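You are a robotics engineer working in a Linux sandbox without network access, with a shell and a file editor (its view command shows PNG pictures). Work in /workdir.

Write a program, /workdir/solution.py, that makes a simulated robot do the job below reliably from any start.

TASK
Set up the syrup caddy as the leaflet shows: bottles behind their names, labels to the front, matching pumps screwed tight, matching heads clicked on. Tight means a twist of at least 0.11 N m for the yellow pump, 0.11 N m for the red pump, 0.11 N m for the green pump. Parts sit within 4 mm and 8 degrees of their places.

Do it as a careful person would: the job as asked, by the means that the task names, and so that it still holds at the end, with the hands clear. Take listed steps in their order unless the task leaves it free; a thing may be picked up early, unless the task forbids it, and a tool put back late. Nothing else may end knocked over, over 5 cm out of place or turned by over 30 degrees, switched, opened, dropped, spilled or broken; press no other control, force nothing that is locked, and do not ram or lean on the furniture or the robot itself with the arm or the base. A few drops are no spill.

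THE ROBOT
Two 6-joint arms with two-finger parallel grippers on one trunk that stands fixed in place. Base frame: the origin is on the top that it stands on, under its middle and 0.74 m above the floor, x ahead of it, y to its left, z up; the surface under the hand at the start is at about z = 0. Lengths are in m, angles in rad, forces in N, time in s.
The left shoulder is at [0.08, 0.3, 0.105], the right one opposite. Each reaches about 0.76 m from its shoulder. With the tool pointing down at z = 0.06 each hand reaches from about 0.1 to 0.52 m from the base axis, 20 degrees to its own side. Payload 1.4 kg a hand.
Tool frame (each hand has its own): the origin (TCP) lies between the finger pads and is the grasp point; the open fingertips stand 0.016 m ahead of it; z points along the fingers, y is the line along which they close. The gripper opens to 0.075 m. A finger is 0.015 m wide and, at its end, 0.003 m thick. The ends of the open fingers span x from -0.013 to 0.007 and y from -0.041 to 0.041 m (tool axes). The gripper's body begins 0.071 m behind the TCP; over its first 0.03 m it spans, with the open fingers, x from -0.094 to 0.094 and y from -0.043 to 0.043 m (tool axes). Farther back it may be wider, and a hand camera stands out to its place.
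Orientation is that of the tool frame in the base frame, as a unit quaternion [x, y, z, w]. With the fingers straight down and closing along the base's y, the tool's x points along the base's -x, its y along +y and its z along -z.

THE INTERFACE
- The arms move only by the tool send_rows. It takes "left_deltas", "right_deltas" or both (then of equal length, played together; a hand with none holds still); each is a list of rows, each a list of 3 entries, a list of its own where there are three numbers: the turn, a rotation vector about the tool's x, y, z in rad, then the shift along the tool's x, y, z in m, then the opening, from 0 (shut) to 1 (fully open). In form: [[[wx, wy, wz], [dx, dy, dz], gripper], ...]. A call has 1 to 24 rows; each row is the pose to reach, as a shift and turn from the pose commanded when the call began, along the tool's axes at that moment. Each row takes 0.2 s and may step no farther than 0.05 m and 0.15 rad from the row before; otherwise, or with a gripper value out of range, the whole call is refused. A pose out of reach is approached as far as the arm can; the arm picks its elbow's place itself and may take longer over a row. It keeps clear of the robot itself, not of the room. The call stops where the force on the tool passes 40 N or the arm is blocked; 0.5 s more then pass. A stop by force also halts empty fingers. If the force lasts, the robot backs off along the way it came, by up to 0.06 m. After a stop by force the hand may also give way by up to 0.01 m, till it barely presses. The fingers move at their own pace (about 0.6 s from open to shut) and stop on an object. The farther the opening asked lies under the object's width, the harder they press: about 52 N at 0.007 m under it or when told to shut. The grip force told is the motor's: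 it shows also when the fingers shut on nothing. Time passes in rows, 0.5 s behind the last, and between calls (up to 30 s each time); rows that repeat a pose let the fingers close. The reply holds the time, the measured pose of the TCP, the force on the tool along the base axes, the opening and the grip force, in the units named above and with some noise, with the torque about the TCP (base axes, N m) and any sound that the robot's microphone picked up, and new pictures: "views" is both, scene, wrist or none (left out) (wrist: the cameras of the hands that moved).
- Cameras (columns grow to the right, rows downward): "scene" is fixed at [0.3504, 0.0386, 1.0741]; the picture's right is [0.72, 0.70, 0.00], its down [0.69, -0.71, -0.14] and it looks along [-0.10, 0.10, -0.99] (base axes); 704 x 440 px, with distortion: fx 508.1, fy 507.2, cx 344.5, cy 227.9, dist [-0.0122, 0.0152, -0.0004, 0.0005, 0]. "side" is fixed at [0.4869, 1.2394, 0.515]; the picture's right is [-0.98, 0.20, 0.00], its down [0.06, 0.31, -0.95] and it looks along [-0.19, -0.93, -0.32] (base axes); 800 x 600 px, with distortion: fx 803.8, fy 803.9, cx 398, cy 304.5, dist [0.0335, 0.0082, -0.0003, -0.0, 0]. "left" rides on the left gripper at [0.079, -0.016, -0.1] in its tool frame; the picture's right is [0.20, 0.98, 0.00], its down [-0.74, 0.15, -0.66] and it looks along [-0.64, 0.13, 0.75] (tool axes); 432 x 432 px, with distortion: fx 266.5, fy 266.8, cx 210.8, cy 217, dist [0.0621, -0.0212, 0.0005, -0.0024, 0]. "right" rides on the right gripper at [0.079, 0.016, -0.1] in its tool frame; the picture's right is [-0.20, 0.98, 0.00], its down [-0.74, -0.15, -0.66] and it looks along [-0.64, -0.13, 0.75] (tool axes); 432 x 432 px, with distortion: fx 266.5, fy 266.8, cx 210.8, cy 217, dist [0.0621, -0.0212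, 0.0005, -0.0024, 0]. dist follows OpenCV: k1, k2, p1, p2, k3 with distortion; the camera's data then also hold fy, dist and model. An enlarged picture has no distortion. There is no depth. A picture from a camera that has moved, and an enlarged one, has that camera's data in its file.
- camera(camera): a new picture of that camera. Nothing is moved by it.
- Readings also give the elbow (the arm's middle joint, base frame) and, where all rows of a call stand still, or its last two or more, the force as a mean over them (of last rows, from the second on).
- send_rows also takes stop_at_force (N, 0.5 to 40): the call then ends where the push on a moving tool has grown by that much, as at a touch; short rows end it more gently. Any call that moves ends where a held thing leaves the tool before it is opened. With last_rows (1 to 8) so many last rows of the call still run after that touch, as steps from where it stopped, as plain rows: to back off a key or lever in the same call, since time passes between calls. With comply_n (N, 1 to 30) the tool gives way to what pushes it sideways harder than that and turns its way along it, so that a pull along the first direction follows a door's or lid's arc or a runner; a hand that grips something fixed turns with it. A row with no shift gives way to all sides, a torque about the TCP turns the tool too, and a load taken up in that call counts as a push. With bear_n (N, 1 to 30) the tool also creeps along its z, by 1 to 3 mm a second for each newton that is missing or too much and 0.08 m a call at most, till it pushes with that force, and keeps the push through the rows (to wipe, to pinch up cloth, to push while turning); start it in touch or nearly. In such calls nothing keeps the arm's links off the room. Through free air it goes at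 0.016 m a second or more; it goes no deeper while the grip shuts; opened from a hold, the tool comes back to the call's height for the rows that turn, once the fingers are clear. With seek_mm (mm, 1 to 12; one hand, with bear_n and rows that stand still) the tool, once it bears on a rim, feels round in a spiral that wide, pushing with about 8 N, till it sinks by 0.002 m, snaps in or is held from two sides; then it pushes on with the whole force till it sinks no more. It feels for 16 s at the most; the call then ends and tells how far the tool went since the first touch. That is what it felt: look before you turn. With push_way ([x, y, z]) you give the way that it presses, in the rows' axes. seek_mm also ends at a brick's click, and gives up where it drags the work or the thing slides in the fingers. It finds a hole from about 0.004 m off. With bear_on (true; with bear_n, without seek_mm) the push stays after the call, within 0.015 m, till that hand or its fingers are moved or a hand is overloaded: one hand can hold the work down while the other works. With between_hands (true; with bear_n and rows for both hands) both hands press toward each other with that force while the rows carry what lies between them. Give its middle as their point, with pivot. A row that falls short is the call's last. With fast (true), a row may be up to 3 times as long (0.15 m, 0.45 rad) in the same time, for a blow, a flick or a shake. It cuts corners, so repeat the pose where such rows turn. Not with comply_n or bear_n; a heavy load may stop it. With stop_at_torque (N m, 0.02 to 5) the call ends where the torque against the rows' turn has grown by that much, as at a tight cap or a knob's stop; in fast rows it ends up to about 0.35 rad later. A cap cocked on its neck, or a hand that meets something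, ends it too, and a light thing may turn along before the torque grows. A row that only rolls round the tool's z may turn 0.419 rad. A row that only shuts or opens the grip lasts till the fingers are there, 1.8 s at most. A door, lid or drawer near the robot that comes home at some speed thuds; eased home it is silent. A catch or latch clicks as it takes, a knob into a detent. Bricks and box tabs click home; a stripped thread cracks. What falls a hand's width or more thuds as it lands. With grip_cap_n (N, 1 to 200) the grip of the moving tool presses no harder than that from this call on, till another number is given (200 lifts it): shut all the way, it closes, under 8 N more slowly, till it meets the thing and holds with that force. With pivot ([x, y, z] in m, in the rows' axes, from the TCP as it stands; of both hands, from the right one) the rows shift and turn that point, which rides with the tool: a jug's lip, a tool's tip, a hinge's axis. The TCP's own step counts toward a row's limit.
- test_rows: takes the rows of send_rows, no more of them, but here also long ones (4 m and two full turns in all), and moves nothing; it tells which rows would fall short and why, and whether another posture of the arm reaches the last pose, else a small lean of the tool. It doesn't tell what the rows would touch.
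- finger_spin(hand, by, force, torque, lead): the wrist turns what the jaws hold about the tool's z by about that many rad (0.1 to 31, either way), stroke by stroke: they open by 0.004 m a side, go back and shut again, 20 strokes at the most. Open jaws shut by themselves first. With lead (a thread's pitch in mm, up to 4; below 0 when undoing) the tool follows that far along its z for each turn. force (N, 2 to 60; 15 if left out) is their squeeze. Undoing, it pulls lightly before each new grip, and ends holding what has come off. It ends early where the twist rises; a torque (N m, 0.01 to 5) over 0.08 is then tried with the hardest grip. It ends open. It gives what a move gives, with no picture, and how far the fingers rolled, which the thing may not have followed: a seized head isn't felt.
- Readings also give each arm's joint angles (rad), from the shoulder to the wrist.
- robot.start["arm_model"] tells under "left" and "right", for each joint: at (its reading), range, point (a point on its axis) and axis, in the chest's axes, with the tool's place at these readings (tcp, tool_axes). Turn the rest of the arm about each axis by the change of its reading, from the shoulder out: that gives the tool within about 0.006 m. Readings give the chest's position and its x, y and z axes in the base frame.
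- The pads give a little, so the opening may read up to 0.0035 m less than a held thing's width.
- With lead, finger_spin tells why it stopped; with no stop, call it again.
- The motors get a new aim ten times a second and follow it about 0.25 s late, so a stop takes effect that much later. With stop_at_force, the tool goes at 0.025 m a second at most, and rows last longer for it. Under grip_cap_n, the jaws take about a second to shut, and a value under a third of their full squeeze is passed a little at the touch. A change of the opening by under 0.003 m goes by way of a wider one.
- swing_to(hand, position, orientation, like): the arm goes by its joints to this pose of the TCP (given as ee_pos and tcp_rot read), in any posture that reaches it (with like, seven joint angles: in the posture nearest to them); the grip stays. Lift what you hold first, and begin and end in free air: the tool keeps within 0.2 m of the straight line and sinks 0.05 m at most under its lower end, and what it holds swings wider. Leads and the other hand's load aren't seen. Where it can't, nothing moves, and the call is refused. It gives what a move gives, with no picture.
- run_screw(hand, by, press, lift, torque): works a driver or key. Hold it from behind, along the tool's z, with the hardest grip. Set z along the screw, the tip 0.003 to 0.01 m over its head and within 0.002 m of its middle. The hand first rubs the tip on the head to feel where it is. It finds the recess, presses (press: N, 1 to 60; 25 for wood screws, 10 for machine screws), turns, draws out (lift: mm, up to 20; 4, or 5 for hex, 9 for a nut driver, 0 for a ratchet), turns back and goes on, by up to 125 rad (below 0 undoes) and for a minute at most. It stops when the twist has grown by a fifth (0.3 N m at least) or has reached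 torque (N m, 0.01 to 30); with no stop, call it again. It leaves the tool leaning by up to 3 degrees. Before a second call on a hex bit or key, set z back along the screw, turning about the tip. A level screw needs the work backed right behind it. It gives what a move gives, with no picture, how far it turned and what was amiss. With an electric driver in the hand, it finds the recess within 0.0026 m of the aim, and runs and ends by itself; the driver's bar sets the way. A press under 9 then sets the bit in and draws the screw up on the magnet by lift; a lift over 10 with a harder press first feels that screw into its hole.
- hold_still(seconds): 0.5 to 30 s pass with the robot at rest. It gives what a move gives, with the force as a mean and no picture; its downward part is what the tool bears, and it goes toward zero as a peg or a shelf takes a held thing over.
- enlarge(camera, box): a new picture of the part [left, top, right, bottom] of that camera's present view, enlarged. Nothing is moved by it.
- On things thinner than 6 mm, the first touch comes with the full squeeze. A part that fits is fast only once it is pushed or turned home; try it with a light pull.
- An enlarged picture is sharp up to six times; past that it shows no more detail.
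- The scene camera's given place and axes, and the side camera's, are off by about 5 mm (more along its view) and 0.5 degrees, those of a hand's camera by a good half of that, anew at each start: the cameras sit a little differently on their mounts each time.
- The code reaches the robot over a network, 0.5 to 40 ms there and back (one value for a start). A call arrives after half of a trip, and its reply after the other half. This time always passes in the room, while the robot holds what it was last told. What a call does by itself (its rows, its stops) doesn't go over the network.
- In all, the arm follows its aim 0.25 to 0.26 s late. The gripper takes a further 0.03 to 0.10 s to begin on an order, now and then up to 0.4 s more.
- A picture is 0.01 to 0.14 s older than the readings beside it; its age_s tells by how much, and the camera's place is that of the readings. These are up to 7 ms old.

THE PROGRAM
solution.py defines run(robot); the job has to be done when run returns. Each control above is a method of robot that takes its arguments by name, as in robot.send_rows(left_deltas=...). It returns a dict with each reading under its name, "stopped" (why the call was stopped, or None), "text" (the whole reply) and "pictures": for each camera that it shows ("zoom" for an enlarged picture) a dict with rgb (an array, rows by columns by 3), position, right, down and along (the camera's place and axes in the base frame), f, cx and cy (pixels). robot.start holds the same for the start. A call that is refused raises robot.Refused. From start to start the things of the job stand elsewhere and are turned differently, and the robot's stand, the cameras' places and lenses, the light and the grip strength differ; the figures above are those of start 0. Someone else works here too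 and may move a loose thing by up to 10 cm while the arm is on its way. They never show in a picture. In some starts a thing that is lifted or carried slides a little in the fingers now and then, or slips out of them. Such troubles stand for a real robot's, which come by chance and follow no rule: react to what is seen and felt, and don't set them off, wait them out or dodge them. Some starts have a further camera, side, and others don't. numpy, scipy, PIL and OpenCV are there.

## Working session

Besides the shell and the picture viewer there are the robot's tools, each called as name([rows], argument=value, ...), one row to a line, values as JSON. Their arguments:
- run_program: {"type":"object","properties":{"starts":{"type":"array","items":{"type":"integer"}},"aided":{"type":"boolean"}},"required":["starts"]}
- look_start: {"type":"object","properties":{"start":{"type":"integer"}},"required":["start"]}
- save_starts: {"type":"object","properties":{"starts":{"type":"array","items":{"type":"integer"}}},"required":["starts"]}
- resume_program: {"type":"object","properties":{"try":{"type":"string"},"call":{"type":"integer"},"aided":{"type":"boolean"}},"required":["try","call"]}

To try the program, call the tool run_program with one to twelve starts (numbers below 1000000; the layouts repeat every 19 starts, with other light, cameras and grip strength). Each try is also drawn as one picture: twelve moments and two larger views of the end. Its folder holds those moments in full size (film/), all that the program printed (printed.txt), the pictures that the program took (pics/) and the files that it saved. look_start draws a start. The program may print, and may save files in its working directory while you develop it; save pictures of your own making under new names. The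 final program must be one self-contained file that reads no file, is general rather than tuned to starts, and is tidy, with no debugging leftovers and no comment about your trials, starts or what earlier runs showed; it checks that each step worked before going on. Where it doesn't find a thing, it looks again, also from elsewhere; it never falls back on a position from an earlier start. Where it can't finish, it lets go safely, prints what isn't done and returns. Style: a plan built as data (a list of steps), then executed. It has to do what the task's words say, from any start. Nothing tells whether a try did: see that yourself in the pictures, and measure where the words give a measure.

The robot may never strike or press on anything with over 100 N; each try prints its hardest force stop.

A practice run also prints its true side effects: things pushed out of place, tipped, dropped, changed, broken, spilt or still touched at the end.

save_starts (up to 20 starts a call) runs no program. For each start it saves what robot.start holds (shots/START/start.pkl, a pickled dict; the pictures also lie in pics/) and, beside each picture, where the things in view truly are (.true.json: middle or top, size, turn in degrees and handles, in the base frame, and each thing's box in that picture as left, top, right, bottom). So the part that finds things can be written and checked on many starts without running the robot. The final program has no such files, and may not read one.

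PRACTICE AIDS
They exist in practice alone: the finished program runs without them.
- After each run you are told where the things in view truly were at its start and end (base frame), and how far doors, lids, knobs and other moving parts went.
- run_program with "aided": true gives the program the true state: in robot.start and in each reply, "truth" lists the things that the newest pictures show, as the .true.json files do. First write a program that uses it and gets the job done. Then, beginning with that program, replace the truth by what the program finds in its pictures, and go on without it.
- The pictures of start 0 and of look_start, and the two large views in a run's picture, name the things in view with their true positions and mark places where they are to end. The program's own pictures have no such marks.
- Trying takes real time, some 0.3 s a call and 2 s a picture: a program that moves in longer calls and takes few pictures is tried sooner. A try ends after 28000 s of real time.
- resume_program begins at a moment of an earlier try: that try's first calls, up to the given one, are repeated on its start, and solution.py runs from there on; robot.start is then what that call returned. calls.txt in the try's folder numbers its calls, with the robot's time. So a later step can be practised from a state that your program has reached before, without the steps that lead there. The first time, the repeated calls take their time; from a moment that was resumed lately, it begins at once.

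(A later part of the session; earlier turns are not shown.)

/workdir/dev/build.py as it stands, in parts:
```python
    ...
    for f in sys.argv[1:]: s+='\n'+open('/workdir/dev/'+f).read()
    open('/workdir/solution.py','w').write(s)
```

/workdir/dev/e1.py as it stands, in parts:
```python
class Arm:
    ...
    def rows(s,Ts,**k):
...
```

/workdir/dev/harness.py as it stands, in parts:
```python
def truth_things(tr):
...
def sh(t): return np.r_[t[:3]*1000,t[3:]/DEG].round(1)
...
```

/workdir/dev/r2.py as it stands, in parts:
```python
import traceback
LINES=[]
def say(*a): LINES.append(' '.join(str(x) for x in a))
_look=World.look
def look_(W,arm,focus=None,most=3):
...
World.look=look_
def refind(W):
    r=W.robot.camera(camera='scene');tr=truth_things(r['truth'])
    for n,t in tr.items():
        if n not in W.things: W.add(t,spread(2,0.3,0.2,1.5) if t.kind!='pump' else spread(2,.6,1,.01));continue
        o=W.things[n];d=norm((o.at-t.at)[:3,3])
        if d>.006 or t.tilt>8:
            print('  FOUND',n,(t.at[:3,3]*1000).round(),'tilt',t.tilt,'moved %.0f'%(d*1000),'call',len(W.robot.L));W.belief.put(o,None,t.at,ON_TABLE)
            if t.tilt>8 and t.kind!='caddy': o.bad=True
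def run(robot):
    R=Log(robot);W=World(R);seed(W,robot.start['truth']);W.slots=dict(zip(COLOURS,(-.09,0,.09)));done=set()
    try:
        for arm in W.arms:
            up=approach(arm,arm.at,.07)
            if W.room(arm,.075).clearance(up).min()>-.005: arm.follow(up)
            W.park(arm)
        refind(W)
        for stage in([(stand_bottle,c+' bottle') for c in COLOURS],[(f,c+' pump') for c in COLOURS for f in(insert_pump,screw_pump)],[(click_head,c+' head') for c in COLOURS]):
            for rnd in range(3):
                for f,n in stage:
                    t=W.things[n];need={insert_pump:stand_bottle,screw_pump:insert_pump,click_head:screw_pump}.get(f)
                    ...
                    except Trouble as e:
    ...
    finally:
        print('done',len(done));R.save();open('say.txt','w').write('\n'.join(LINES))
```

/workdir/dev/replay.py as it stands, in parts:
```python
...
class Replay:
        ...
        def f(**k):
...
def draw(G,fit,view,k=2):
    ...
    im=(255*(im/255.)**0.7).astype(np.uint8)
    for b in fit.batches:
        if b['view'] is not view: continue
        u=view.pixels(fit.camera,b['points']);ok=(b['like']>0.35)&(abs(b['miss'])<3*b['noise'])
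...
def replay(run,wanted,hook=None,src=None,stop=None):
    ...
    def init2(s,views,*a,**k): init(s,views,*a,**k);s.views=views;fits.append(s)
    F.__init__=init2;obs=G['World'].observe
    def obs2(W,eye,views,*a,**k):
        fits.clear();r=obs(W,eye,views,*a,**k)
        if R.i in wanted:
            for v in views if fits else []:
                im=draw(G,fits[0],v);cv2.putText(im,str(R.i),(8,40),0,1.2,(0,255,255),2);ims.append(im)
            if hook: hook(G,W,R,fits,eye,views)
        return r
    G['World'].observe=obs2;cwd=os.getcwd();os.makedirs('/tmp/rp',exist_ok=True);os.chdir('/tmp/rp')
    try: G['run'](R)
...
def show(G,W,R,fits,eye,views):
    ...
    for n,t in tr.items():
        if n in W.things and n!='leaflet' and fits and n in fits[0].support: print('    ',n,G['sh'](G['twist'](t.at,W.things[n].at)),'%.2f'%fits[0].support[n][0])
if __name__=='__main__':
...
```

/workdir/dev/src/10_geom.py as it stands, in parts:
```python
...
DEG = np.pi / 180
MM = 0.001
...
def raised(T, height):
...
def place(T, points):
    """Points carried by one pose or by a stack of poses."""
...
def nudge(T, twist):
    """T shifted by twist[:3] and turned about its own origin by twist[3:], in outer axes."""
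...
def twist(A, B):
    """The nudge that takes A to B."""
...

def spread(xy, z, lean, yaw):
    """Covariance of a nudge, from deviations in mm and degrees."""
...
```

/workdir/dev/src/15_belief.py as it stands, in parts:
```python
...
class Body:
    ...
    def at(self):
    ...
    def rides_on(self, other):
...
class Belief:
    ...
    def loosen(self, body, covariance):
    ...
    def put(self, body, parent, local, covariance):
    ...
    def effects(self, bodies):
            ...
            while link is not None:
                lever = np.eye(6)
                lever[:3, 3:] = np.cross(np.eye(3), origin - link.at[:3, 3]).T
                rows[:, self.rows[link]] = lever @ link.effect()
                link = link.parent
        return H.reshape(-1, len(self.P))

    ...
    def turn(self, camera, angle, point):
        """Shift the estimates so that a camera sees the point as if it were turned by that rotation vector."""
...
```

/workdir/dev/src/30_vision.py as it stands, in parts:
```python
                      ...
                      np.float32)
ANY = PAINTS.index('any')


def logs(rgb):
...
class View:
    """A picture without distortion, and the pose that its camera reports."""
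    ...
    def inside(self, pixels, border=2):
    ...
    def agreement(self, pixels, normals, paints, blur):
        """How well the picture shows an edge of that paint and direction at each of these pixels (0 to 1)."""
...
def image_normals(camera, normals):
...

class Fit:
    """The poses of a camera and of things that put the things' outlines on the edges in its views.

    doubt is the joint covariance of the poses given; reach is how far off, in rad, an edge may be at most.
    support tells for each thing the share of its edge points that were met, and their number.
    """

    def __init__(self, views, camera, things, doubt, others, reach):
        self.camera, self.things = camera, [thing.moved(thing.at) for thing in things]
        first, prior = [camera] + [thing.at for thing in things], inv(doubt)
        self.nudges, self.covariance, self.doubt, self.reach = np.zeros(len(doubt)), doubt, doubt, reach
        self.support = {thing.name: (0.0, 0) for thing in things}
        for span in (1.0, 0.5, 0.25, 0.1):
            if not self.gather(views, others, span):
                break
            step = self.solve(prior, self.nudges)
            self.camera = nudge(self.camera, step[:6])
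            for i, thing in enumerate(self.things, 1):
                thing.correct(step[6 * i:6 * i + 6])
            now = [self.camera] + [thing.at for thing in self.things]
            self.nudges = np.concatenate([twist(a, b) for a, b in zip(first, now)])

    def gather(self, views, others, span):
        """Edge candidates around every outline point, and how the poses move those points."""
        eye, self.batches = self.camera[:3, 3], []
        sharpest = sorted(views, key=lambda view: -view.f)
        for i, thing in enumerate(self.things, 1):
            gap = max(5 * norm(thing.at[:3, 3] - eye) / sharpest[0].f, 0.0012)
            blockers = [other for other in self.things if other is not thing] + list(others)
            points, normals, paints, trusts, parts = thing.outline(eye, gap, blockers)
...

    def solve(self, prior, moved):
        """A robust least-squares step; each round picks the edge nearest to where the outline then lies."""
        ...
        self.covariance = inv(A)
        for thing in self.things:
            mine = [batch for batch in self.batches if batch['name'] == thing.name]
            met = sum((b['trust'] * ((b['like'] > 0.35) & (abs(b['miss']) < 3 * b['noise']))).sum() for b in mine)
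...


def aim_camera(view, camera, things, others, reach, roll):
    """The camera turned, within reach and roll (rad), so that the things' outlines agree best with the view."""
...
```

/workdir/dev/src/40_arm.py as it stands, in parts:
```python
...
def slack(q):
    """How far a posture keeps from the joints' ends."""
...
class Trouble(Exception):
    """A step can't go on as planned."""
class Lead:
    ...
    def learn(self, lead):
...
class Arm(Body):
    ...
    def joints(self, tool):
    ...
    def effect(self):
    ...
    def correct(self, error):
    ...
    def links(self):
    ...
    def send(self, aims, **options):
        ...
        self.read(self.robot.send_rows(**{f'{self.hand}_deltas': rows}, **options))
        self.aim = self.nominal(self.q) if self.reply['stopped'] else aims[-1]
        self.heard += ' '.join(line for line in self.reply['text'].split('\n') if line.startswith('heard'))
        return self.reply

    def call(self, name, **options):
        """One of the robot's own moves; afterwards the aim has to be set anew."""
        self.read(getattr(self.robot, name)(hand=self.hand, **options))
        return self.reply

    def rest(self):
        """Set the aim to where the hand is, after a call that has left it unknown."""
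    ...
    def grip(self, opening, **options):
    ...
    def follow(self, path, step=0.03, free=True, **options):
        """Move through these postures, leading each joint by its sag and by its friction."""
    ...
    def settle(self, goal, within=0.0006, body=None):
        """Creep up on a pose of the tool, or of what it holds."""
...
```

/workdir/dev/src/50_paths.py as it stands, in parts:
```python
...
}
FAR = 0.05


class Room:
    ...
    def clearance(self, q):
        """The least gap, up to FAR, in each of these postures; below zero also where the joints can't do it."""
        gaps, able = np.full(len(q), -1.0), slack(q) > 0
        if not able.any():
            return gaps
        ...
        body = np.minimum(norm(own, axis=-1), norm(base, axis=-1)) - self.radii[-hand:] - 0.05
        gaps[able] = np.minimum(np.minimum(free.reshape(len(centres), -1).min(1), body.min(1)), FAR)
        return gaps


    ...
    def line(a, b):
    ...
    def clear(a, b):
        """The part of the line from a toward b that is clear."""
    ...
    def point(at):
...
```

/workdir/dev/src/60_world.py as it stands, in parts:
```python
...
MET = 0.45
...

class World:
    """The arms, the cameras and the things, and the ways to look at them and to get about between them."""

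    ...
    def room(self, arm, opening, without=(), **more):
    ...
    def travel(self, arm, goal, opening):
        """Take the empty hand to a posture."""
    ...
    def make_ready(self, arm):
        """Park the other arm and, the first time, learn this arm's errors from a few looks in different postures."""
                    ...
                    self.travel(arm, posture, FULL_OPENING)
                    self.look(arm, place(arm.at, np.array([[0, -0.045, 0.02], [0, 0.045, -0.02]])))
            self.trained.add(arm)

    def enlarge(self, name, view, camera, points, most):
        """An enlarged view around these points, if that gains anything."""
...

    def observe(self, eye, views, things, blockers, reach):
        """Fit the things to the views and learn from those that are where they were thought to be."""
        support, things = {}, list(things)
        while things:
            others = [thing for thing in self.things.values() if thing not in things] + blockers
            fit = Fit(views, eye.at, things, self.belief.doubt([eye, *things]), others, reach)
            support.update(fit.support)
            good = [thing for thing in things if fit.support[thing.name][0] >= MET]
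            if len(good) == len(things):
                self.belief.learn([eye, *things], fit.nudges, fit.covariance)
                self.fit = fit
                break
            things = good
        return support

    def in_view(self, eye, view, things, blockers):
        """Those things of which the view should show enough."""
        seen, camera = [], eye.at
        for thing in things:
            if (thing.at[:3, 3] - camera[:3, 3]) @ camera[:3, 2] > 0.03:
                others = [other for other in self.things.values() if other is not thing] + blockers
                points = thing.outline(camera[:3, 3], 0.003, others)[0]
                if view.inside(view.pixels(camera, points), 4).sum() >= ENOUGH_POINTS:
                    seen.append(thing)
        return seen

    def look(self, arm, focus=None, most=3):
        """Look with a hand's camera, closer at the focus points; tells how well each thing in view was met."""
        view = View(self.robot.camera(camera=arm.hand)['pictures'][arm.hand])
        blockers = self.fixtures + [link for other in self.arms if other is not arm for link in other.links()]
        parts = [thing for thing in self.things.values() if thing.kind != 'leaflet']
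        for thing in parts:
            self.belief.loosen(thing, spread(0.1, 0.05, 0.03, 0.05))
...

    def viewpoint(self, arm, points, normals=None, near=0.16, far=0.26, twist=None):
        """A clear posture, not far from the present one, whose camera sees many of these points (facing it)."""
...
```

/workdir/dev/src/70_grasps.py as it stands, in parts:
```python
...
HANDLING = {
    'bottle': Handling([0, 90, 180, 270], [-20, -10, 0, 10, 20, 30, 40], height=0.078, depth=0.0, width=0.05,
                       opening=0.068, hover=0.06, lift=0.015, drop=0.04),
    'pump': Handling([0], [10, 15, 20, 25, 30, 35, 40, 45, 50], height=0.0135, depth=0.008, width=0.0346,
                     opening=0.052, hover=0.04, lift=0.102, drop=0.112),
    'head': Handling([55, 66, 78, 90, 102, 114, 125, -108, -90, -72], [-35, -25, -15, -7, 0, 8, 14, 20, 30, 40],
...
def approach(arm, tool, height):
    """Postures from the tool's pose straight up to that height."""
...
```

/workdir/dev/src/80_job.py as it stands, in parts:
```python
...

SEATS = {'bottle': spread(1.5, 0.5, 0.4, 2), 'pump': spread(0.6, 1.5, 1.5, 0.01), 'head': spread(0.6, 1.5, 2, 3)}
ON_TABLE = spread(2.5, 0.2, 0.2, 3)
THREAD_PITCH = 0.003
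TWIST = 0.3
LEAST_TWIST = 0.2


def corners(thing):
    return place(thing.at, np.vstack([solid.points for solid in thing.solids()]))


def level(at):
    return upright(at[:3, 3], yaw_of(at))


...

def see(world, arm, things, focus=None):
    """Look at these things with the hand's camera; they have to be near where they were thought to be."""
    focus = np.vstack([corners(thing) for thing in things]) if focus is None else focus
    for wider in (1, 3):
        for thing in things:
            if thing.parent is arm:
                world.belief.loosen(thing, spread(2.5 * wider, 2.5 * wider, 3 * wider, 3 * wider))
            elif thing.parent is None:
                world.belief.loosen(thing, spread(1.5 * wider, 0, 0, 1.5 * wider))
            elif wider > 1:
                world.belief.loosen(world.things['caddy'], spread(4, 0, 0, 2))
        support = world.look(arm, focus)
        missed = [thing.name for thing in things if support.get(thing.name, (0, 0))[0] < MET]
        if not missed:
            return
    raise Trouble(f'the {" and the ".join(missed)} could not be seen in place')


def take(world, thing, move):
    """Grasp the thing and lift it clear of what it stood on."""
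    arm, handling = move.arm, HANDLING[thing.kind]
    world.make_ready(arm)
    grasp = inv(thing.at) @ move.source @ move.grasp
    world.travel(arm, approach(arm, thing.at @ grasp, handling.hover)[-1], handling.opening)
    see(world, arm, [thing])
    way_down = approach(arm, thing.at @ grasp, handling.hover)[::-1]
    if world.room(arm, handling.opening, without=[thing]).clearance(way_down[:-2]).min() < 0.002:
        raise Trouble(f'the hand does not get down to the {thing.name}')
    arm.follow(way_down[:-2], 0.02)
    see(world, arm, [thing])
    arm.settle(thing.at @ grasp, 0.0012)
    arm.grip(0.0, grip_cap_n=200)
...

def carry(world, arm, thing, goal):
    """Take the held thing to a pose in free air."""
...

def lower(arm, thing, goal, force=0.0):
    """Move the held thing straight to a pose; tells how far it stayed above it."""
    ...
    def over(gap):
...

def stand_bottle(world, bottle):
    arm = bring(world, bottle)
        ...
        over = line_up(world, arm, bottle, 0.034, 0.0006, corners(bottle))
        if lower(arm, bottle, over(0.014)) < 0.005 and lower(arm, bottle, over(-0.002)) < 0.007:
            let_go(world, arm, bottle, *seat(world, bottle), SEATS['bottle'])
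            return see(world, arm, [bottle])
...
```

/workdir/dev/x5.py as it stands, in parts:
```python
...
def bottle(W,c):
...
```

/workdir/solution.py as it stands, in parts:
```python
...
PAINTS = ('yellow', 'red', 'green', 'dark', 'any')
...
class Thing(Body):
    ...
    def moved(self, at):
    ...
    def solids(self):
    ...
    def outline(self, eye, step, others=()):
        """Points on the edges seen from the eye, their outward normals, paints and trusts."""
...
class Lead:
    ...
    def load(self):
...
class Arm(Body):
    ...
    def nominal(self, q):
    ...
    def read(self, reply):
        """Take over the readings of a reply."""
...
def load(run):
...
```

View /workdir/dev/m.png

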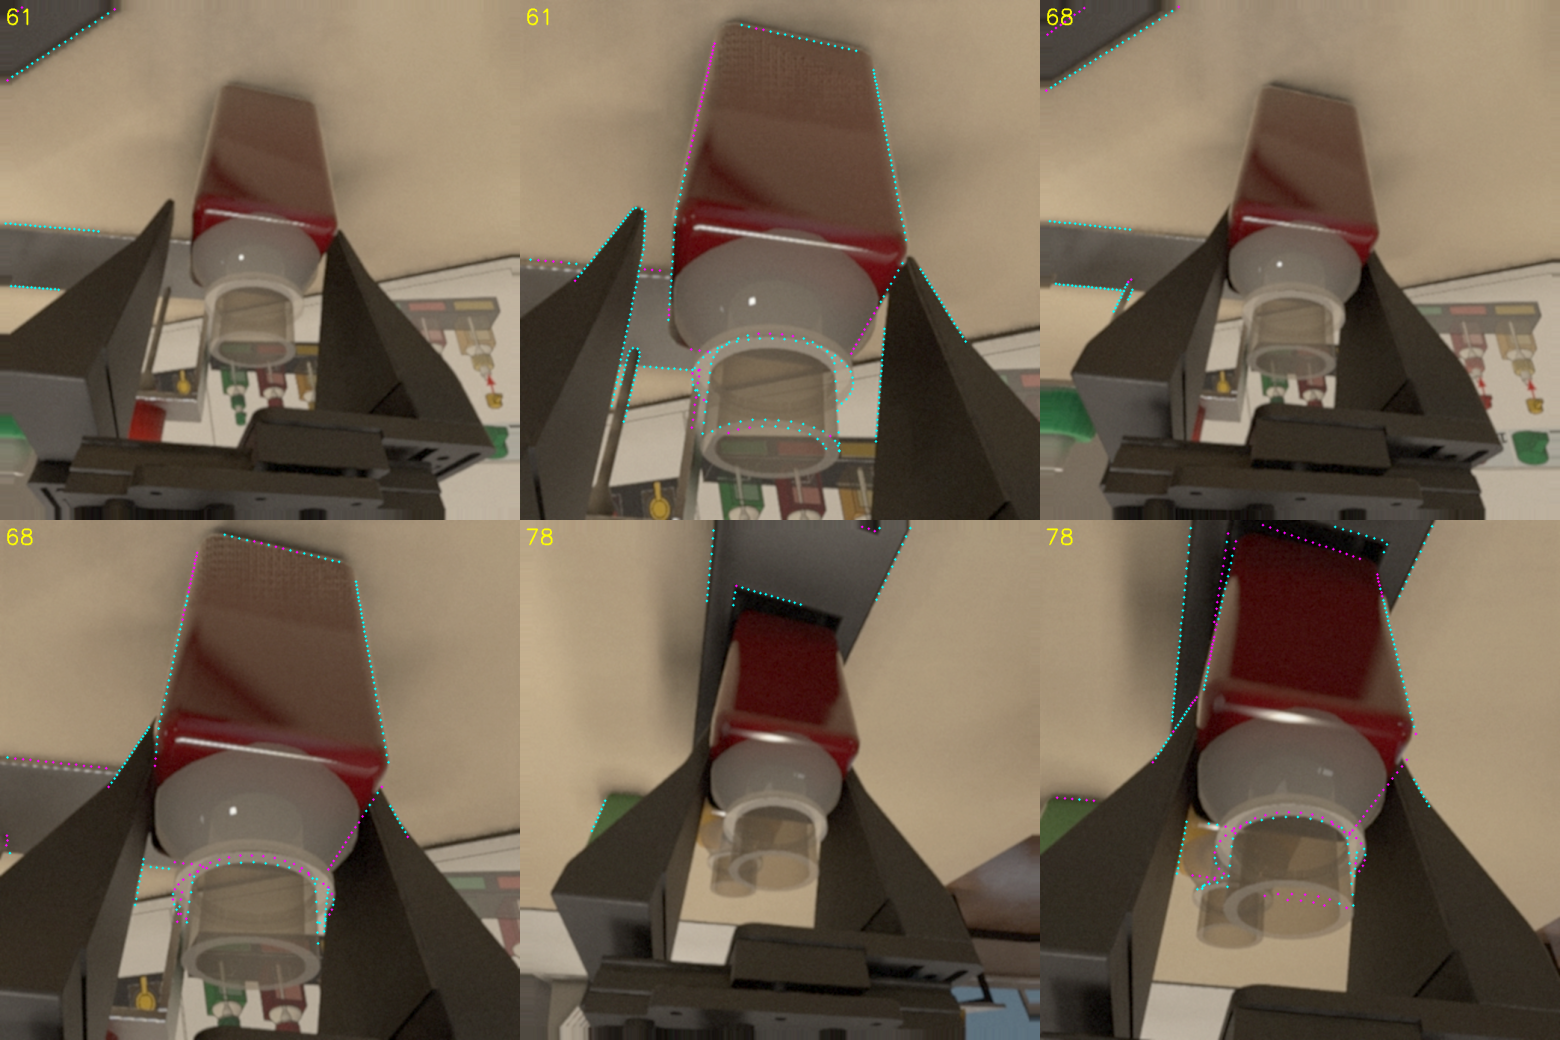

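```bash
cd /workdir/dev; python3 replay.py 016_start4 9 12 17 | head -40; python3 calls.py 016_start4 12 22
```

```text
9 err [[ 0.1 -0.4 -0.3 -1.  -0.5 -1.1]]
     yellow bottle [ 0.8 -0.6  0.1  0.   0.   0.4] 0.79
     red bottle [-0.2  0.5 -0.  -0.   0.   0.1] 0.86
     green bottle [-0.5  0.1 -0.   0.  -0.   0.2] 0.84
     red pump [ 0.4  0.2 -0.1 -0.2  0.1 -0. ] 0.91
     caddy [ 0.  -0.3  0.  -0.2 -0.  -0.1] 0.72
     stand [ 0.1 -0.1 -0.  -0.1  0.  -1.5] 0.88
12 err [[ 0.1 -0.4 -0.3 -1.2 -0.4 -1. ]]
     yellow bottle [-0.1 -0.5  0.1  0.   0.  -0. ] 0.98
     red bottle [ 0.1  0.4  0.  -0.  -0.   0.3] 0.82
     green bottle [ 0.6 -0.2 -0.1  0.   0.   0.4] 0.84
     caddy [-0.3 -0.   0.  -0.2 -0.1 -0.1] 0.76
17 err [[ 0.1 -0.4 -0.3 -1.1 -0.4 -1. ]]
done 0
13 send_r l 24 t 29.9 [0.1889, 0.3756, 0.7217] F [-0.1, -0.3, -1.8] g 0.0749 0.1 
14 send_r l 24 t 32.3 [0.1864, 0.3798, 0.7179] F [0.8, 0.3, 0.4] g 0.0749 0.2 left hand out of reach, approached as far as the arm can: row 9 (row 9: the arm can't take that pose from this posture; short by 0.025 m and 0.087 rad)
15 send_r l 11 t 35.5 [0.3351, 0.259, 0.7162] F [-0.2, 0.8, 1.8] g 0.0749 0.0 
18 send_r l 24 t 36.9 [0.1647, 0.2773, 0.7333] F [2.7, -1.1, 0.3] g 0.0678 0.1 left hand out of reach, approached as far as the arm can: row 4 (row 4: joint 6 at its end (1 is at the shoulder); short by 0.014 m and 0.035 rad)
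19 send_r l 24 t 40.9 [0.3753, 0.6094, 0.5556] F [1.0, -0.2, 1.1] g 0.0678 0.1 left hand out of reach, approached as far as the arm can: row 17 (row 17: the arm is stretched; short by 0.025 m and 0.087 rad)
20 send_r l 9 t 41.6 [0.3774, 0.6129, 0.55] F [-0.8, -0.8, -1.0] g 0.0678 0.1 left hand out of reach, approached as far as the arm can: row 1 (row 1: the arm is stretched; short by 0.022 m and 0.105 rad)
```

View /workdir/dev/m.png

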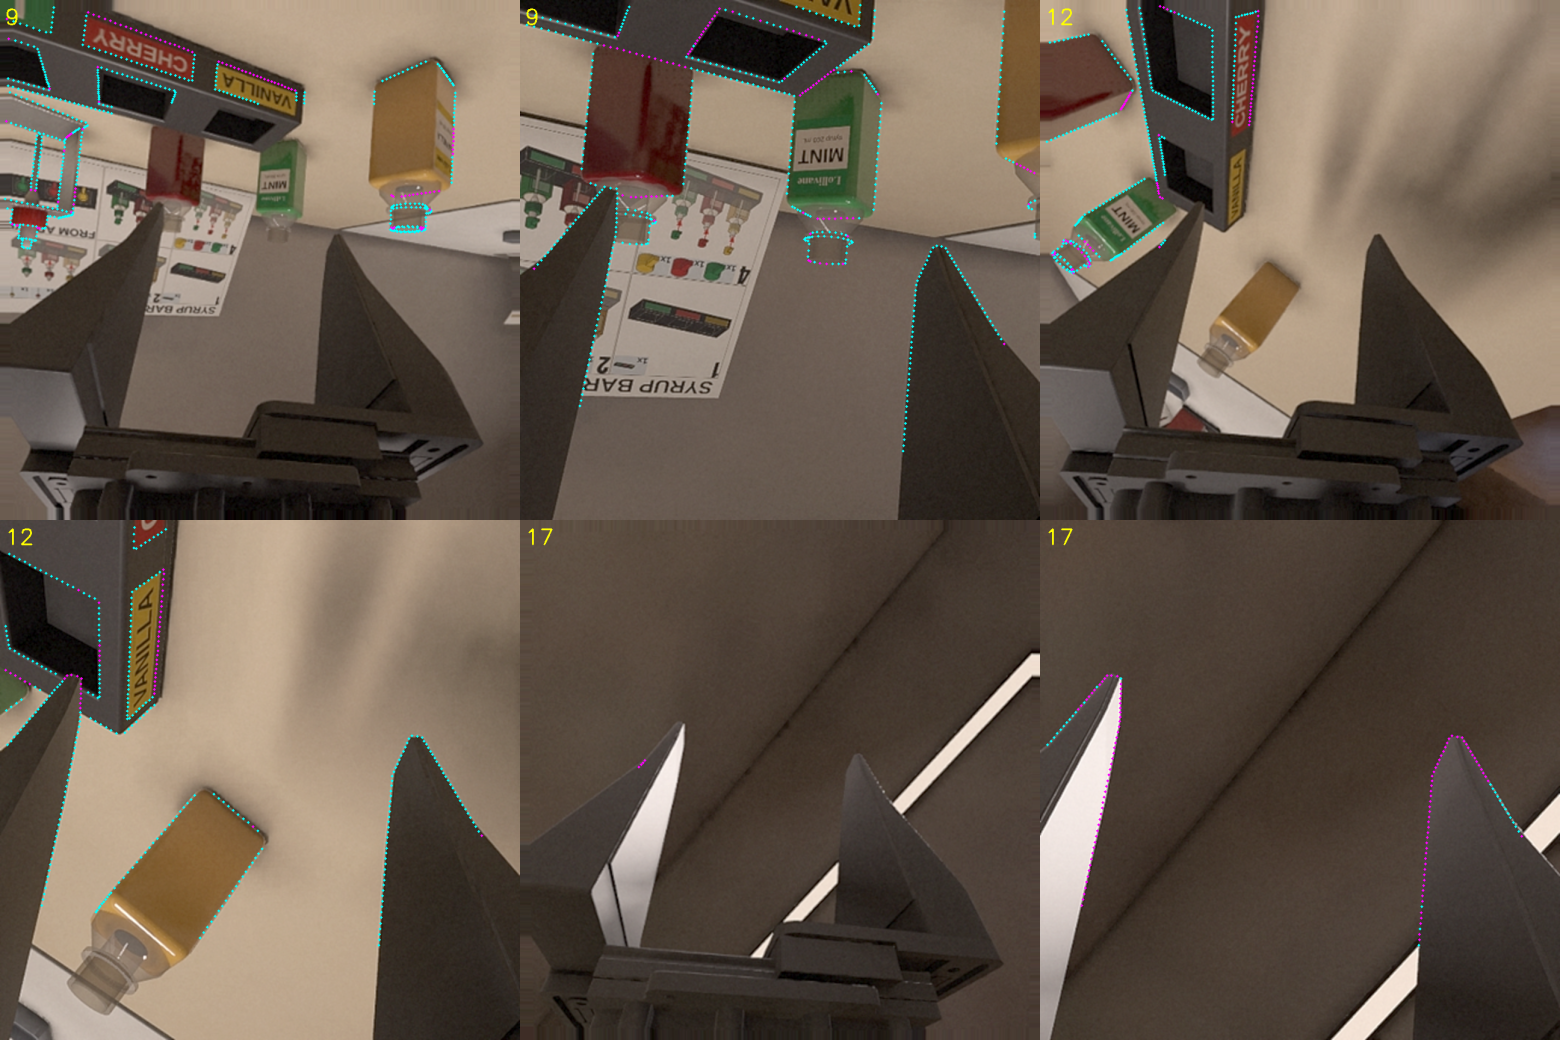

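```bash
cd /workdir/dev; cat > t.py <<'EOF'
from replay import *
import replay as rp
L=load('016_start4');G={'__name__':'x'};exec(compile(open('/workdir/runs/016_start4/solution.py').read(),'sol','exec'),G)
G['Log'].save=lambda s:None
R=Replay(L,14);f=G['Arm'].follow
def f2(s,path,*a,**k):
    print(R.i,len(path),'from',(s.q*57.3).round(),'to',(path[-1]*57.3).round(),'aim err',G['sh'](G['twist'](s.aim,s.nominal(s.q))))
    if R.i>=12: print((path[::max(1,len(path)//8)]*57.3).round())
    return f(s,path,*a,**k)
G['Arm'].follow=f2
os.chdir('/tmp/rp')
try:G['run'](R)
except End:pass
for i in(10,13,14): print(L[i][2]['left_joint angles'],L[i][2]['text'][-300:])
print(np.array([r[0]+r[1] for r in L[13][1]['left_deltas']])[::4])
EOF
python3 t.py
```

```text
0 19 from [-1. 25. 75. 81. -0.  1.] to [-0. 18. 67. 86. -0.  0.] aim err [0. 0. 0. 0. 0. 0.]
1 69 from [-0. 18. 67. 86. -1.  0.] to [ 69. -29.  86.  74.   0.   0.] aim err [ 0.8 -0.  -5.5 -0.1  0.9 -0. ]
2 19 from [  1.   4. 100.  76.   0.  -1.] to [ 1. -1. 88. 85.  0. -1.] aim err [0. 0. 0. 0. 0. 0.]
3 61 from [ 1. -1. 88. 85.  0. -1.] to [-69. -29.  86.  74.   0.   0.] aim err [ 0.5 -0.2 -3.7 -0.3  0.8  0. ]
5 4 from [-68. -29.  86.  75.  -1.  -0.] to [-69. -29.  86.  74.   0.   0.] aim err [ 0.7  1.1 -5.5  1.4  0.6 -0.1]
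6 48 from [ 68. -29.  86.  75.   2.   1.] to [ 40. -37. 127.  69. -39. -61.] aim err [ 0.2 -1.5  0.8 -0.2  0.4  0.5]
9 38 from [ 40. -37. 127.  69. -40. -61.] to [ 32. -34. 132.  66. -22.  19.] aim err [-0.8  1.3  2.   0.1  0.5  0.8]
12 156 from [ 33. -33. 132.  66. -23.  18.] to [ 27. -30. 127.  67. -38. -91.] aim err [ 2.8  1.1  3.6  0.2 -1.3 -0.4]
[[ 33. -33. 132.  66. -23.  18.]
 [ 34. -32. 110.  52. -16.  22.]
 [ 35. -31.  88.  39.  -8.  25.]
 [ 36. -30.  65.  25.  -0.  29.]
 [ 37. -28.  44.  13.   7.  32.]
 [ 34. -29.  64.  26.  -4.   3.]
 [ 32. -29.  84.  39. -15. -27.]
 [ 29. -30. 104.  52. -26. -56.]
 [ 27. -30. 123.  65. -37. -86.]]
done 0
[-0.567, -0.576, 0.0, 2.309, 1.148, 1.162, 0.321] right_finger_force: 0.0
right_joint angles: [-1.206, -0.494, 0.0, 1.499, 1.295, 1.56, -0.005]
right_elbow: [0.023, -0.2022, 0.338]
left joints allow a turn about the tool's z of: [2.793, -1.222]
chest position: [-0.0001, -0.0001, 0.105]
chest axes: [[1.0, 0.0, 0.0], [0.0, 1.0, 0.0], [0.0, 0.0, 1.0]]
[-0.541, -0.499, 0.0, 0.956, 0.353, 1.684, 0.485] 0749
right_finger_force: 0.0
right_joint angles: [-1.206, -0.494, 0.0, 1.499, 1.295, 1.56, -0.005]
right_elbow: [0.023, -0.2022, 0.338]
left joints allow a turn about the tool's z of: [0.0, 0.0]
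chest position: [-0.0001, -0.0001, 0.105]
chest axes: [[1.0, 0.0, 0.0], [0.0, 1.0, 0.0], [0.0, 0.0, 1.0]]
[-0.742, -0.503, 0.0, 0.953, 0.358, 1.501, 0.344] 0749
right_finger_force: 0.0
right_joint angles: [-1.206, -0.494, 0.0, 1.499, 1.295, 1.56, -0.005]
right_elbow: [0.023, -0.2022, 0.338]
left joints allow a turn about the tool's z of: [0.0, 0.0]
chest position: [-0.0001, -0.0001, 0.105]
chest axes: [[1.0, 0.0, 0.0], [0.0, 1.0, 0.0], [0.0, 0.0, 1.0]]
[[ 0.01 -0.08  0.02 -0.02 -0.01 -0.01]
 [ 0.06 -0.47  0.1  -0.11 -0.05 -0.08]
 [ 0.12 -0.84  0.15 -0.17 -0.09 -0.17]
 [ 0.2  -1.18  0.18 -0.19 -0.13 -0.28]
 [ 0.31 -1.51  0.2  -0.18 -0.17 -0.39]
 [ 0.44 -1.82  0.2  -0.14 -0.19 -0.5 ]]
```

```bash
cd /workdir/dev; python3 - <<'EOF'
import re
def sub(f,a,b,n=1):
    s=open(f).read();assert a in s,(f,a);open(f,'w').write(s.replace(a,b,n))
# geometry
sub('src/10_geom.py','''def spread(xy, z, lean, yaw):''','''def lever(arm):
    """How a nudge about one point shows at another that lies so far from it."""
    L = np.eye(6)
    L[:3, 3:] = np.cross(np.eye(3), arm)
    return L


def spread(xy, z, lean, yaw):''')
s=open('src/15_belief.py').read()
print(np.cross if 0 else '')
EOF
python3 - <<'EOF'
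import numpy as np
r=np.array([1.,2,3]);w=np.array([.3,-.2,.5])
print(np.cross(np.eye(3),r).T@w,np.cross(w,r),np.cross(np.eye(3),r)@w)
EOF
```

```text
[-1.6 -0.4  0.8] [-1.6 -0.4  0.8] [ 1.6  0.4 -0.8]
```

```bash
cd /workdir/dev; cat > ed.py <<'EOF'
def sub(f,a,b,n=1):
    f='/workdir/dev/src/'+f if '/' not in f and f[0].isdigit() else f
    s=open(f).read();assert a in s,(f,a);open(f,'w').write(s.replace(a,b,n))
def cut(f,a,b,new):
    """replace from a up to (not including) b; b None = end"""
    f='/workdir/dev/src/'+f if '/' not in f and f[0].isdigit() else f
    s=open(f).read();i=s.index(a);j=len(s) if b is None else s.index(b,i+1);open(f,'w').write(s[:i]+new+s[j:])
EOF
python3 - <<'EOF'
from ed import *
sub('10_geom.py','L[:3, 3:] = np.cross(np.eye(3), arm)','L[:3, 3:] = np.cross(np.eye(3), arm).T')
sub('15_belief.py','''                lever = np.eye(6)
                lever[:3, 3:] = np.cross(np.eye(3), origin - link.at[:3, 3]).T
                rows[:, self.rows[link]] = lever @ link.effect()
''','''                rows[:, self.rows[link]] = lever(origin - link.at[:3, 3]) @ link.effect()
''')
cut('30_vision.py','class Fit:','    def gather','''class Fit:
    """The poses of a camera and of things that put the things' outlines on the edges in its views.

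    doubt is the joint covariance of the poses given; reach is how far off, in rad, an edge may be at most.
    With guess, a pose of the first thing, the fit begins there.
    support tells for each thing the share of its edge points that were met; merit rates the whole fit likewise.
    """

    def __init__(self, views, camera, things, doubt, others, reach, guess=None):
        self.camera, self.things = camera, [thing.moved(thing.at) for thing in things]
        first, prior = [camera] + [thing.at for thing in things], inv(doubt)
        self.covariance, self.doubt, self.reach = doubt, doubt, reach
        self.support, self.merit = {thing.name: 0.0 for thing in things}, 0.0
        if guess is not None:
            self.things[0].local = guess
        self.nudges = self.moved_from(first)
        for span in (1.0, 0.5, 0.25, 0.1):
            if not self.gather(views, others, span):
                break
            step = self.solve(prior, self.nudges)
            self.camera = nudge(self.camera, step[:6])
            for i, thing in enumerate(self.things, 1):
                thing.correct(step[6 * i:6 * i + 6])
            self.nudges = self.moved_from(first)

    def moved_from(self, poses):
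        return np.concatenate([twist(a, b) for a, b in zip(poses, [self.camera] + [thing.at for thing in self.things])])

''')
cut('30_vision.py','''        for thing in self.things:
            mine =''','def aim_camera','''        names = np.concatenate([[batch['name']] * len(batch['miss']) for batch in self.batches])
        trust, like, miss, noise = (np.concatenate([batch[key] for batch in self.batches])
                                    for key in ('trust', 'like', 'miss', 'noise'))
        for name in set(names):
            mine = trust * (names == name)
            self.support[name] = mine @ ((like > 0.35) & (abs(miss) < 3 * noise)) / max(mine.sum(), LEAST_POINTS)
        self.merit = trust @ (np.minimum(like / 0.5, 1) / (1 + (miss / noise / 2.5) ** 4)) / max(trust.sum(), LEAST_POINTS)
        return step


def sharpest_view(views, camera, point):
    """The most enlarged view that shows the point."""
    return max(views, key=lambda view: view.f * view.inside(view.pixels(camera, point)))


def likely_poses(view, camera, thing, others, starts, doubt, keep=3):
    """Of the poses that doubt scatters round each start, a few different ones that agree best with the view."""
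    eye, random, found = camera[:3, 3], np.random.default_rng(0), []
    scale = view.f / norm(starts[0][:3, 3] - eye)
    for start in starts:
        points, normals, paints, trusts, _ = thing.moved(start).outline(eye, max(5 / scale, 0.002), others)
        use = view.inside(view.pixels(camera, points), -10)
        use &= np.cumsum(use) % (use.sum() // 160 + 1) == 0
        if not use.any():
            continue
        points, normals, paints, trusts = points[use], image_normals(camera, normals[use]), paints[use], trusts[use]
        nudges, width = np.zeros((1, 6)), np.sqrt(np.linalg.eigvalsh(doubt[:3, :3]).max()) * scale
        for share, count in ((1.3, 900), (0.4, 400), (0.15, 300)):
            nudges = np.resize(nudges, (count, 6)) + share * random.multivariate_normal(np.zeros(6), doubt, count)
            pixels = view.pixels(camera, place(nudge(start, nudges) @ inv(start), points))
            blur = 2.0 ** np.clip(np.floor(np.log2(0.3 * share * width)), 0, 3)
            scores = view.agreement(pixels, normals, paints, blur) @ trusts / max(trusts.sum(), LEAST_POINTS)
            best = distinct(pixels, scores, 2 * blur, 12)
            nudges = nudges[best]
        found += [(score, nudge(start, way)) for score, way in zip(scores[best], nudges)]
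    if not found:
        return []
    scores, poses = map(np.array, zip(*found))
    marks = view.pixels(camera, place(poses, np.vstack([solid.points[::5] for solid in thing.solids()])))
    return list(poses[distinct(marks, scores, max(3, 0.001 * scale), keep)])


def distinct(pixels, scores, apart, count):
    """Indices of the best sets of pixels that lie some way from each other."""
    chosen, order = [], np.argsort(-scores)[:20 * count]
    while len(order) and len(chosen) < count:
        chosen.append(order[0])
        order = order[norm(pixels[order] - pixels[order[0]], axis=-1).mean(1) > apart]
    return chosen


''')
sub('30_vision.py',"ANY = PAINTS.index('any')\n","ANY = PAINTS.index('any')\nLEAST_POINTS = 12\n")
# paths
sub('50_paths.py','''        gaps, able = np.full(len(q), -1.0), slack(q) > 0
''','''        gaps, able = np.full(len(q), -1.0), (slack(q) > 0) & (q[:, 1:4].sum(1) > FLATTEST)
''')
sub('50_paths.py','FAR = 0.05\n','FAR = 0.05\nFLATTEST = 100 * DEG\n')
sub('50_paths.py','.min(1), body.min(1)), FAR)','.min(1), 3 * body.min(1)), FAR)')
sub('40_arm.py','''        self.aim = self.nominal(self.q) if self.reply['stopped'] else aims[-1]
        self.heard += ' '.join(line for line in self.reply['text'].split('\\n') if line.startswith('heard'))
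        return self.reply
''','''        self.aim = self.nominal(self.q) if self.reply['stopped'] else aims[-1]
        self.heard += ' '.join(line for line in self.reply['text'].split('\\n') if line.startswith('heard'))
        if 'out of reach' in self.reply['text']:
            self.rest()
            raise Trouble(f'the {self.hand} arm fell short of a pose')
        return self.reply
''')
cut('60_world.py','    def observe','    def in_view','''    def observe(self, eye, views, things, blockers, reach):
        """Fit the things to the views and learn from those that are where they were thought to be."""
        things = list(things)
        while things:
            others = [thing for thing in self.things.values() if thing not in things] + blockers
            fit = Fit(views, eye.at, things, self.belief.doubt([eye, *things]), others, reach)
            met = [thing for thing in things if fit.support[thing.name] >= MET]
            if met == things:
                self.belief.learn([eye, *things], fit.nudges, fit.covariance)
                break
            things = met
        return things

    def track(self, eye, views, thing, blockers, reach):
        """Like observe, for a thing that may have shifted; it is taken to have done so only if that fits clearly better."""
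        others, doubt = [other for other in self.things.values() if other is not thing] + blockers, self.belief.doubt([eye, thing])
        still = Fit(views, eye.at, [thing], doubt, others, reach)
        wider, apart = doubt.copy(), np.c_[-lever(thing.at[:3, 3] - eye.at[:3, 3]), np.eye(6)]
        wider[6:, 6:] += thing.effect() @ drift(thing) @ thing.effect().T
        view = sharpest_view(views, eye.at, place(thing.at, thing.solids()[0].middle[None])[0])
        guesses = likely_poses(view, eye.at, thing, others, [thing.at], apart @ wider @ apart.T)
        fine = 0.0012 / norm(thing.at[:3, 3] - eye.at[:3, 3]) + 1.5 / view.f
        shifted = [Fit(views, eye.at, [thing], wider, others, fine, guess) for guess in guesses]
        fit = max([still] + shifted, key=lambda fit: fit.merit + 0.07 * (fit is still))
        if fit.support[thing.name] < MET:
            return []
        if fit is not still:
            self.belief.loosen(thing, drift(thing))
        self.belief.learn([eye, thing], fit.nudges, fit.covariance)
        return [thing]

''')
cut('60_world.py','    def look(','    def viewpoint','''    def look(self, arm, watched=(), focus=None):
        """Look with a hand's camera, closer at the focus points; gives the things that were seen in their places."""
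        view = View(self.robot.camera(camera=arm.hand)['pictures'][arm.hand])
        blockers = self.fixtures + [link for other in self.arms if other is not arm for link in other.links()]
        parts = [thing for thing in self.things.values() if thing.kind != 'leaflet']
        for thing in parts:
            self.belief.loosen(thing, spread(0.1, 0.05, 0.03, 0.05) * (6 if thing.parent is arm else 1))
        things = self.in_view(arm.camera, view, parts, blockers + [arm.fingers])
        standing = [thing for thing in things if not thing.rides_on(arm)]
        unsure = np.sqrt(np.linalg.eigvalsh(self.belief.doubt([arm.camera])[3:, 3:]).max())
        if standing and unsure > 0.9 * DEG:
            reach = min(4 * unsure, 0.16)
            camera = aim_camera(view, arm.camera.at, standing, blockers + [arm.fingers], reach, 0.7 * reach)
            self.belief.turn(arm.camera, twist(arm.camera.at, camera)[3:], np.mean([t.at[:3, 3] for t in standing], 0))
        views = [view] + (self.enlarge(arm.hand, view, arm.camera.at, focus, 3) if focus is not None else [])
        seen = self.observe(arm.camera, views, [t for t in things if t not in watched] + [arm.fingers], blockers, 0.05)
        for thing in watched:
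            seen += self.track(arm.camera, views, thing, blockers + [arm.fingers], 0.05)
        return seen

''')
sub('60_world.py',"self.look(arm, place(arm.at","self.look(arm, focus=place(arm.at")
sub('60_world.py','class World:','''SEATS = {'bottle': spread(1.5, 0.5, 0.4, 2), 'pump': spread(0.6, 1.5, 1.5, 0.01), 'head': spread(0.6, 1.5, 2, 3)}
ON_TABLE = spread(2.5, 0.2, 0.2, 3)


def drift(thing):
    """How a thing may have shifted unnoticed: in the fingers, on its seat or on the table."""
    if isinstance(thing.parent, Arm):
        rolls = {'bottle': (0.6, 4, 0.6), 'pump': (1.5, 5, 1.5), 'head': (2, 5, 5)}[thing.kind]
        pads = lever(thing.local[:3, 3])
        return pads @ np.diag(np.r_[np.array([2.5, 0.3, 3]) * MM, np.array(rolls) * DEG] ** 2) @ pads.T
    return 2 * (ON_TABLE if thing.parent is None and thing.kind != 'pump' else SEATS[thing.kind])


class World:''')
cut('80_job.py','SEATS = ','THREAD_PITCH','')
cut('80_job.py','def see(','def carry','''def see(world, arm, things, focus=None):
    """Look at these things with the hand's camera; they have to be near where they were thought to be."""
    seen = world.look(arm, things, np.vstack([corners(thing) for thing in things]) if focus is None else focus)
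    missed = [thing.name for thing in things if thing not in seen]
    if missed:
        raise Trouble(f'the {" and the ".join(missed)} could not be seen in place')


def take(world, thing, move):
    """Grasp the thing and lift it clear of what it stood on."""
    arm, handling = move.arm, HANDLING[thing.kind]
    world.make_ready(arm)
    grasp = inv(thing.at) @ move.source @ move.grasp
    world.travel(arm, approach(arm, thing.at @ grasp, handling.hover)[-1], handling.opening)
    see(world, arm, [thing])
    way_down = approach(arm, thing.at @ grasp, handling.hover)[::-1]
    if world.room(arm, handling.opening, without=[thing]).clearance(way_down[:-2]).min() < 0.002:
        raise Trouble(f'the hand does not get down to the {thing.name}')
    arm.follow(way_down[:-2], 0.02)
    see(world, arm, [thing])
    arm.settle(thing.at @ grasp, 0.0012)
    between_pads = twist(np.eye(4), inv(arm.at) @ thing.at @ grasp) * [1, 0, 1, 0, 1, 0]
    arm.grip(0.0, grip_cap_n=200)
    if not handling.width - 0.0045 < arm.gap < handling.width + 0.002:
        raise Trouble(f'the fingers missed the {thing.name}')
    world.belief.put(thing, arm, nudge(np.eye(4), between_pads) @ inv(move.grasp), spread(0.6, 0.6, 0.6, 0.6))
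    arm.follow(arm.joints(raised(arm.at, np.linspace(0, move.lift, 12))), 0.015)
    see(world, arm, [thing])


''')
sub('80_job.py','''        if lower(arm, bottle, over(0.014)) < 0.005 and lower(arm, bottle, over(-0.002)) < 0.007:
''','''        if lower(arm, bottle, over(0.018)) > 0.005:
            feel_way(arm, bottle, over(0.022))
        if bottle.at[2, 3] < over(0.0245)[2, 3] and lower(arm, bottle, over(-0.002)) < 0.007:
''')
sub('80_job.py','def stand_bottle','''def feel_way(arm, thing, goal):
    """Let the held thing, resting on a rim, circle and wag about its goal until it finds the way down."""
    turns = np.linspace(0, 6 * np.pi, 60)
    width = np.minimum(turns / turns[-1] * 1.5, (turns[-1] - turns) / 1.5).clip(0, 1)
    circles = np.c_[0.004 * np.cos(turns), 0.004 * np.sin(turns), np.zeros((60, 3)), 5 * DEG * np.sin(1.7 * turns)]
    arm.follow(arm.joints(nudge(goal, circles * width[:, None]) @ inv(thing.local)), 0.004, free=False)
    say('   feel',thing.at[2,3]-goal[2,3])


def stand_bottle''')
sub('70_grasps.py','hover=0.06','hover=0.075')
cut('r2.py','_look=World.look','def refind','''def ab(n): return ''.join(w[0] for w in n.split())
_look=World.look;_fit=Fit.__init__;FITS=[]
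def fit_(s,*a,**k): _fit(s,*a,**k);FITS.append(s)
Fit.__init__=fit_
def look_(W,arm,watched=(),focus=None):
    c=arm.at;n=len(W.robot.L);FITS.clear();was=[t.local for t in watched];s=_look(W,arm,watched,focus);tr=truth_things(W.robot.L[n][2].get('truth') or [])
    w=[]
    for t,b in zip(watched,was):
        f=[f for f in FITS if list(f.support)==[t.name]]
        w.append('%s[%s] d%s'%(ab(t.name),' '.join('%.2f'%x.merit for x in f),sh(twist(b,t.local)))+(' e%s'%sh(twist(tr[t.name].at,t.at))[[0,1,2,5]] if t.name in tr else ''))
    say('  #%d'%(len(W.robot.L)-1),sh(twist(c,arm.at))[:3],' '.join('%s%.0f'%(ab(n),100*v) for n,v in FITS[0].support.items()),'|',' '.join(w));return s
World.look=look_
''')
sub('r2.py',"'\\n'.join(LINES))","re.sub(r'(?<=\\[) +| +(?= )|(?<=\\d)\\.(?=[ \\]])','','\\n'.join(LINES)))")
sub('r2.py','import traceback','import traceback,re')
sub('replay.py','''    F.__init__=init2;obs=G['World'].observe
    def obs2(W,eye,views,*a,**k):
        fits.clear();r=obs(W,eye,views,*a,**k)
        if R.i in wanted:
            for v in views if fits else []:
                im=draw(G,fits[0],v);cv2.putText(im,str(R.i),(8,40),0,1.2,(0,255,255),2);ims.append(im)
            if hook: hook(G,W,R,fits,eye,views)
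        return r
    G['World'].observe=obs2;''','''    F.__init__=init2;obs=G['World'].look
    def obs2(W,arm,*a,**k):
        fits.clear();r=obs(W,arm,*a,**k)
        if R.i in wanted:
            shown=[fits[0]]+[max([f for f in fits if list(f.support)==[t.name]],key=lambda f:f.merit+.07*(f.reach==.05)) for t in (a[0] if a else [])]
            for v in fits[0].views[-1 if os.environ.get('Z') else 0:]:
                im=draw(G,shown,v);cv2.putText(im,str(R.i),(8,40),0,1.2,(0,255,255),2);ims.append(im)
            if hook: hook(G,W,R,shown,arm.camera,fits[0].views)
        return r
    G['World'].look=obs2;''')
sub('replay.py','''    for b in fit.batches:
''','''    for fit,b in [(f,b) for f in fit for b in f.batches]:
''')
sub('replay.py',''' and fits and n in fits[0].support: print('    ',n,G['sh'](G['twist'](t.at,W.things[n].at)),'%.2f'%fits[0].support[n][0])''',''' and any(n in f.support for f in fits): print('    ',n,G['sh'](G['twist'](t.at,W.things[n].at)))''')
EOF
python3 build.py log.py harness.py r2.py; cat > t.py <<'EOF'
from replay import *
import time;t=time.time()
replay('016_start2',[],src='/workdir/solution.py',stop=80);print(open('/tmp/rp/say.txt').read(),time.time()-t)
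EOF
python3 t.py
```

```text
DIVERGED at 8 camera send_rows
done 0
stand_bottle yellow bottle call 6 0.8381760120391846
```

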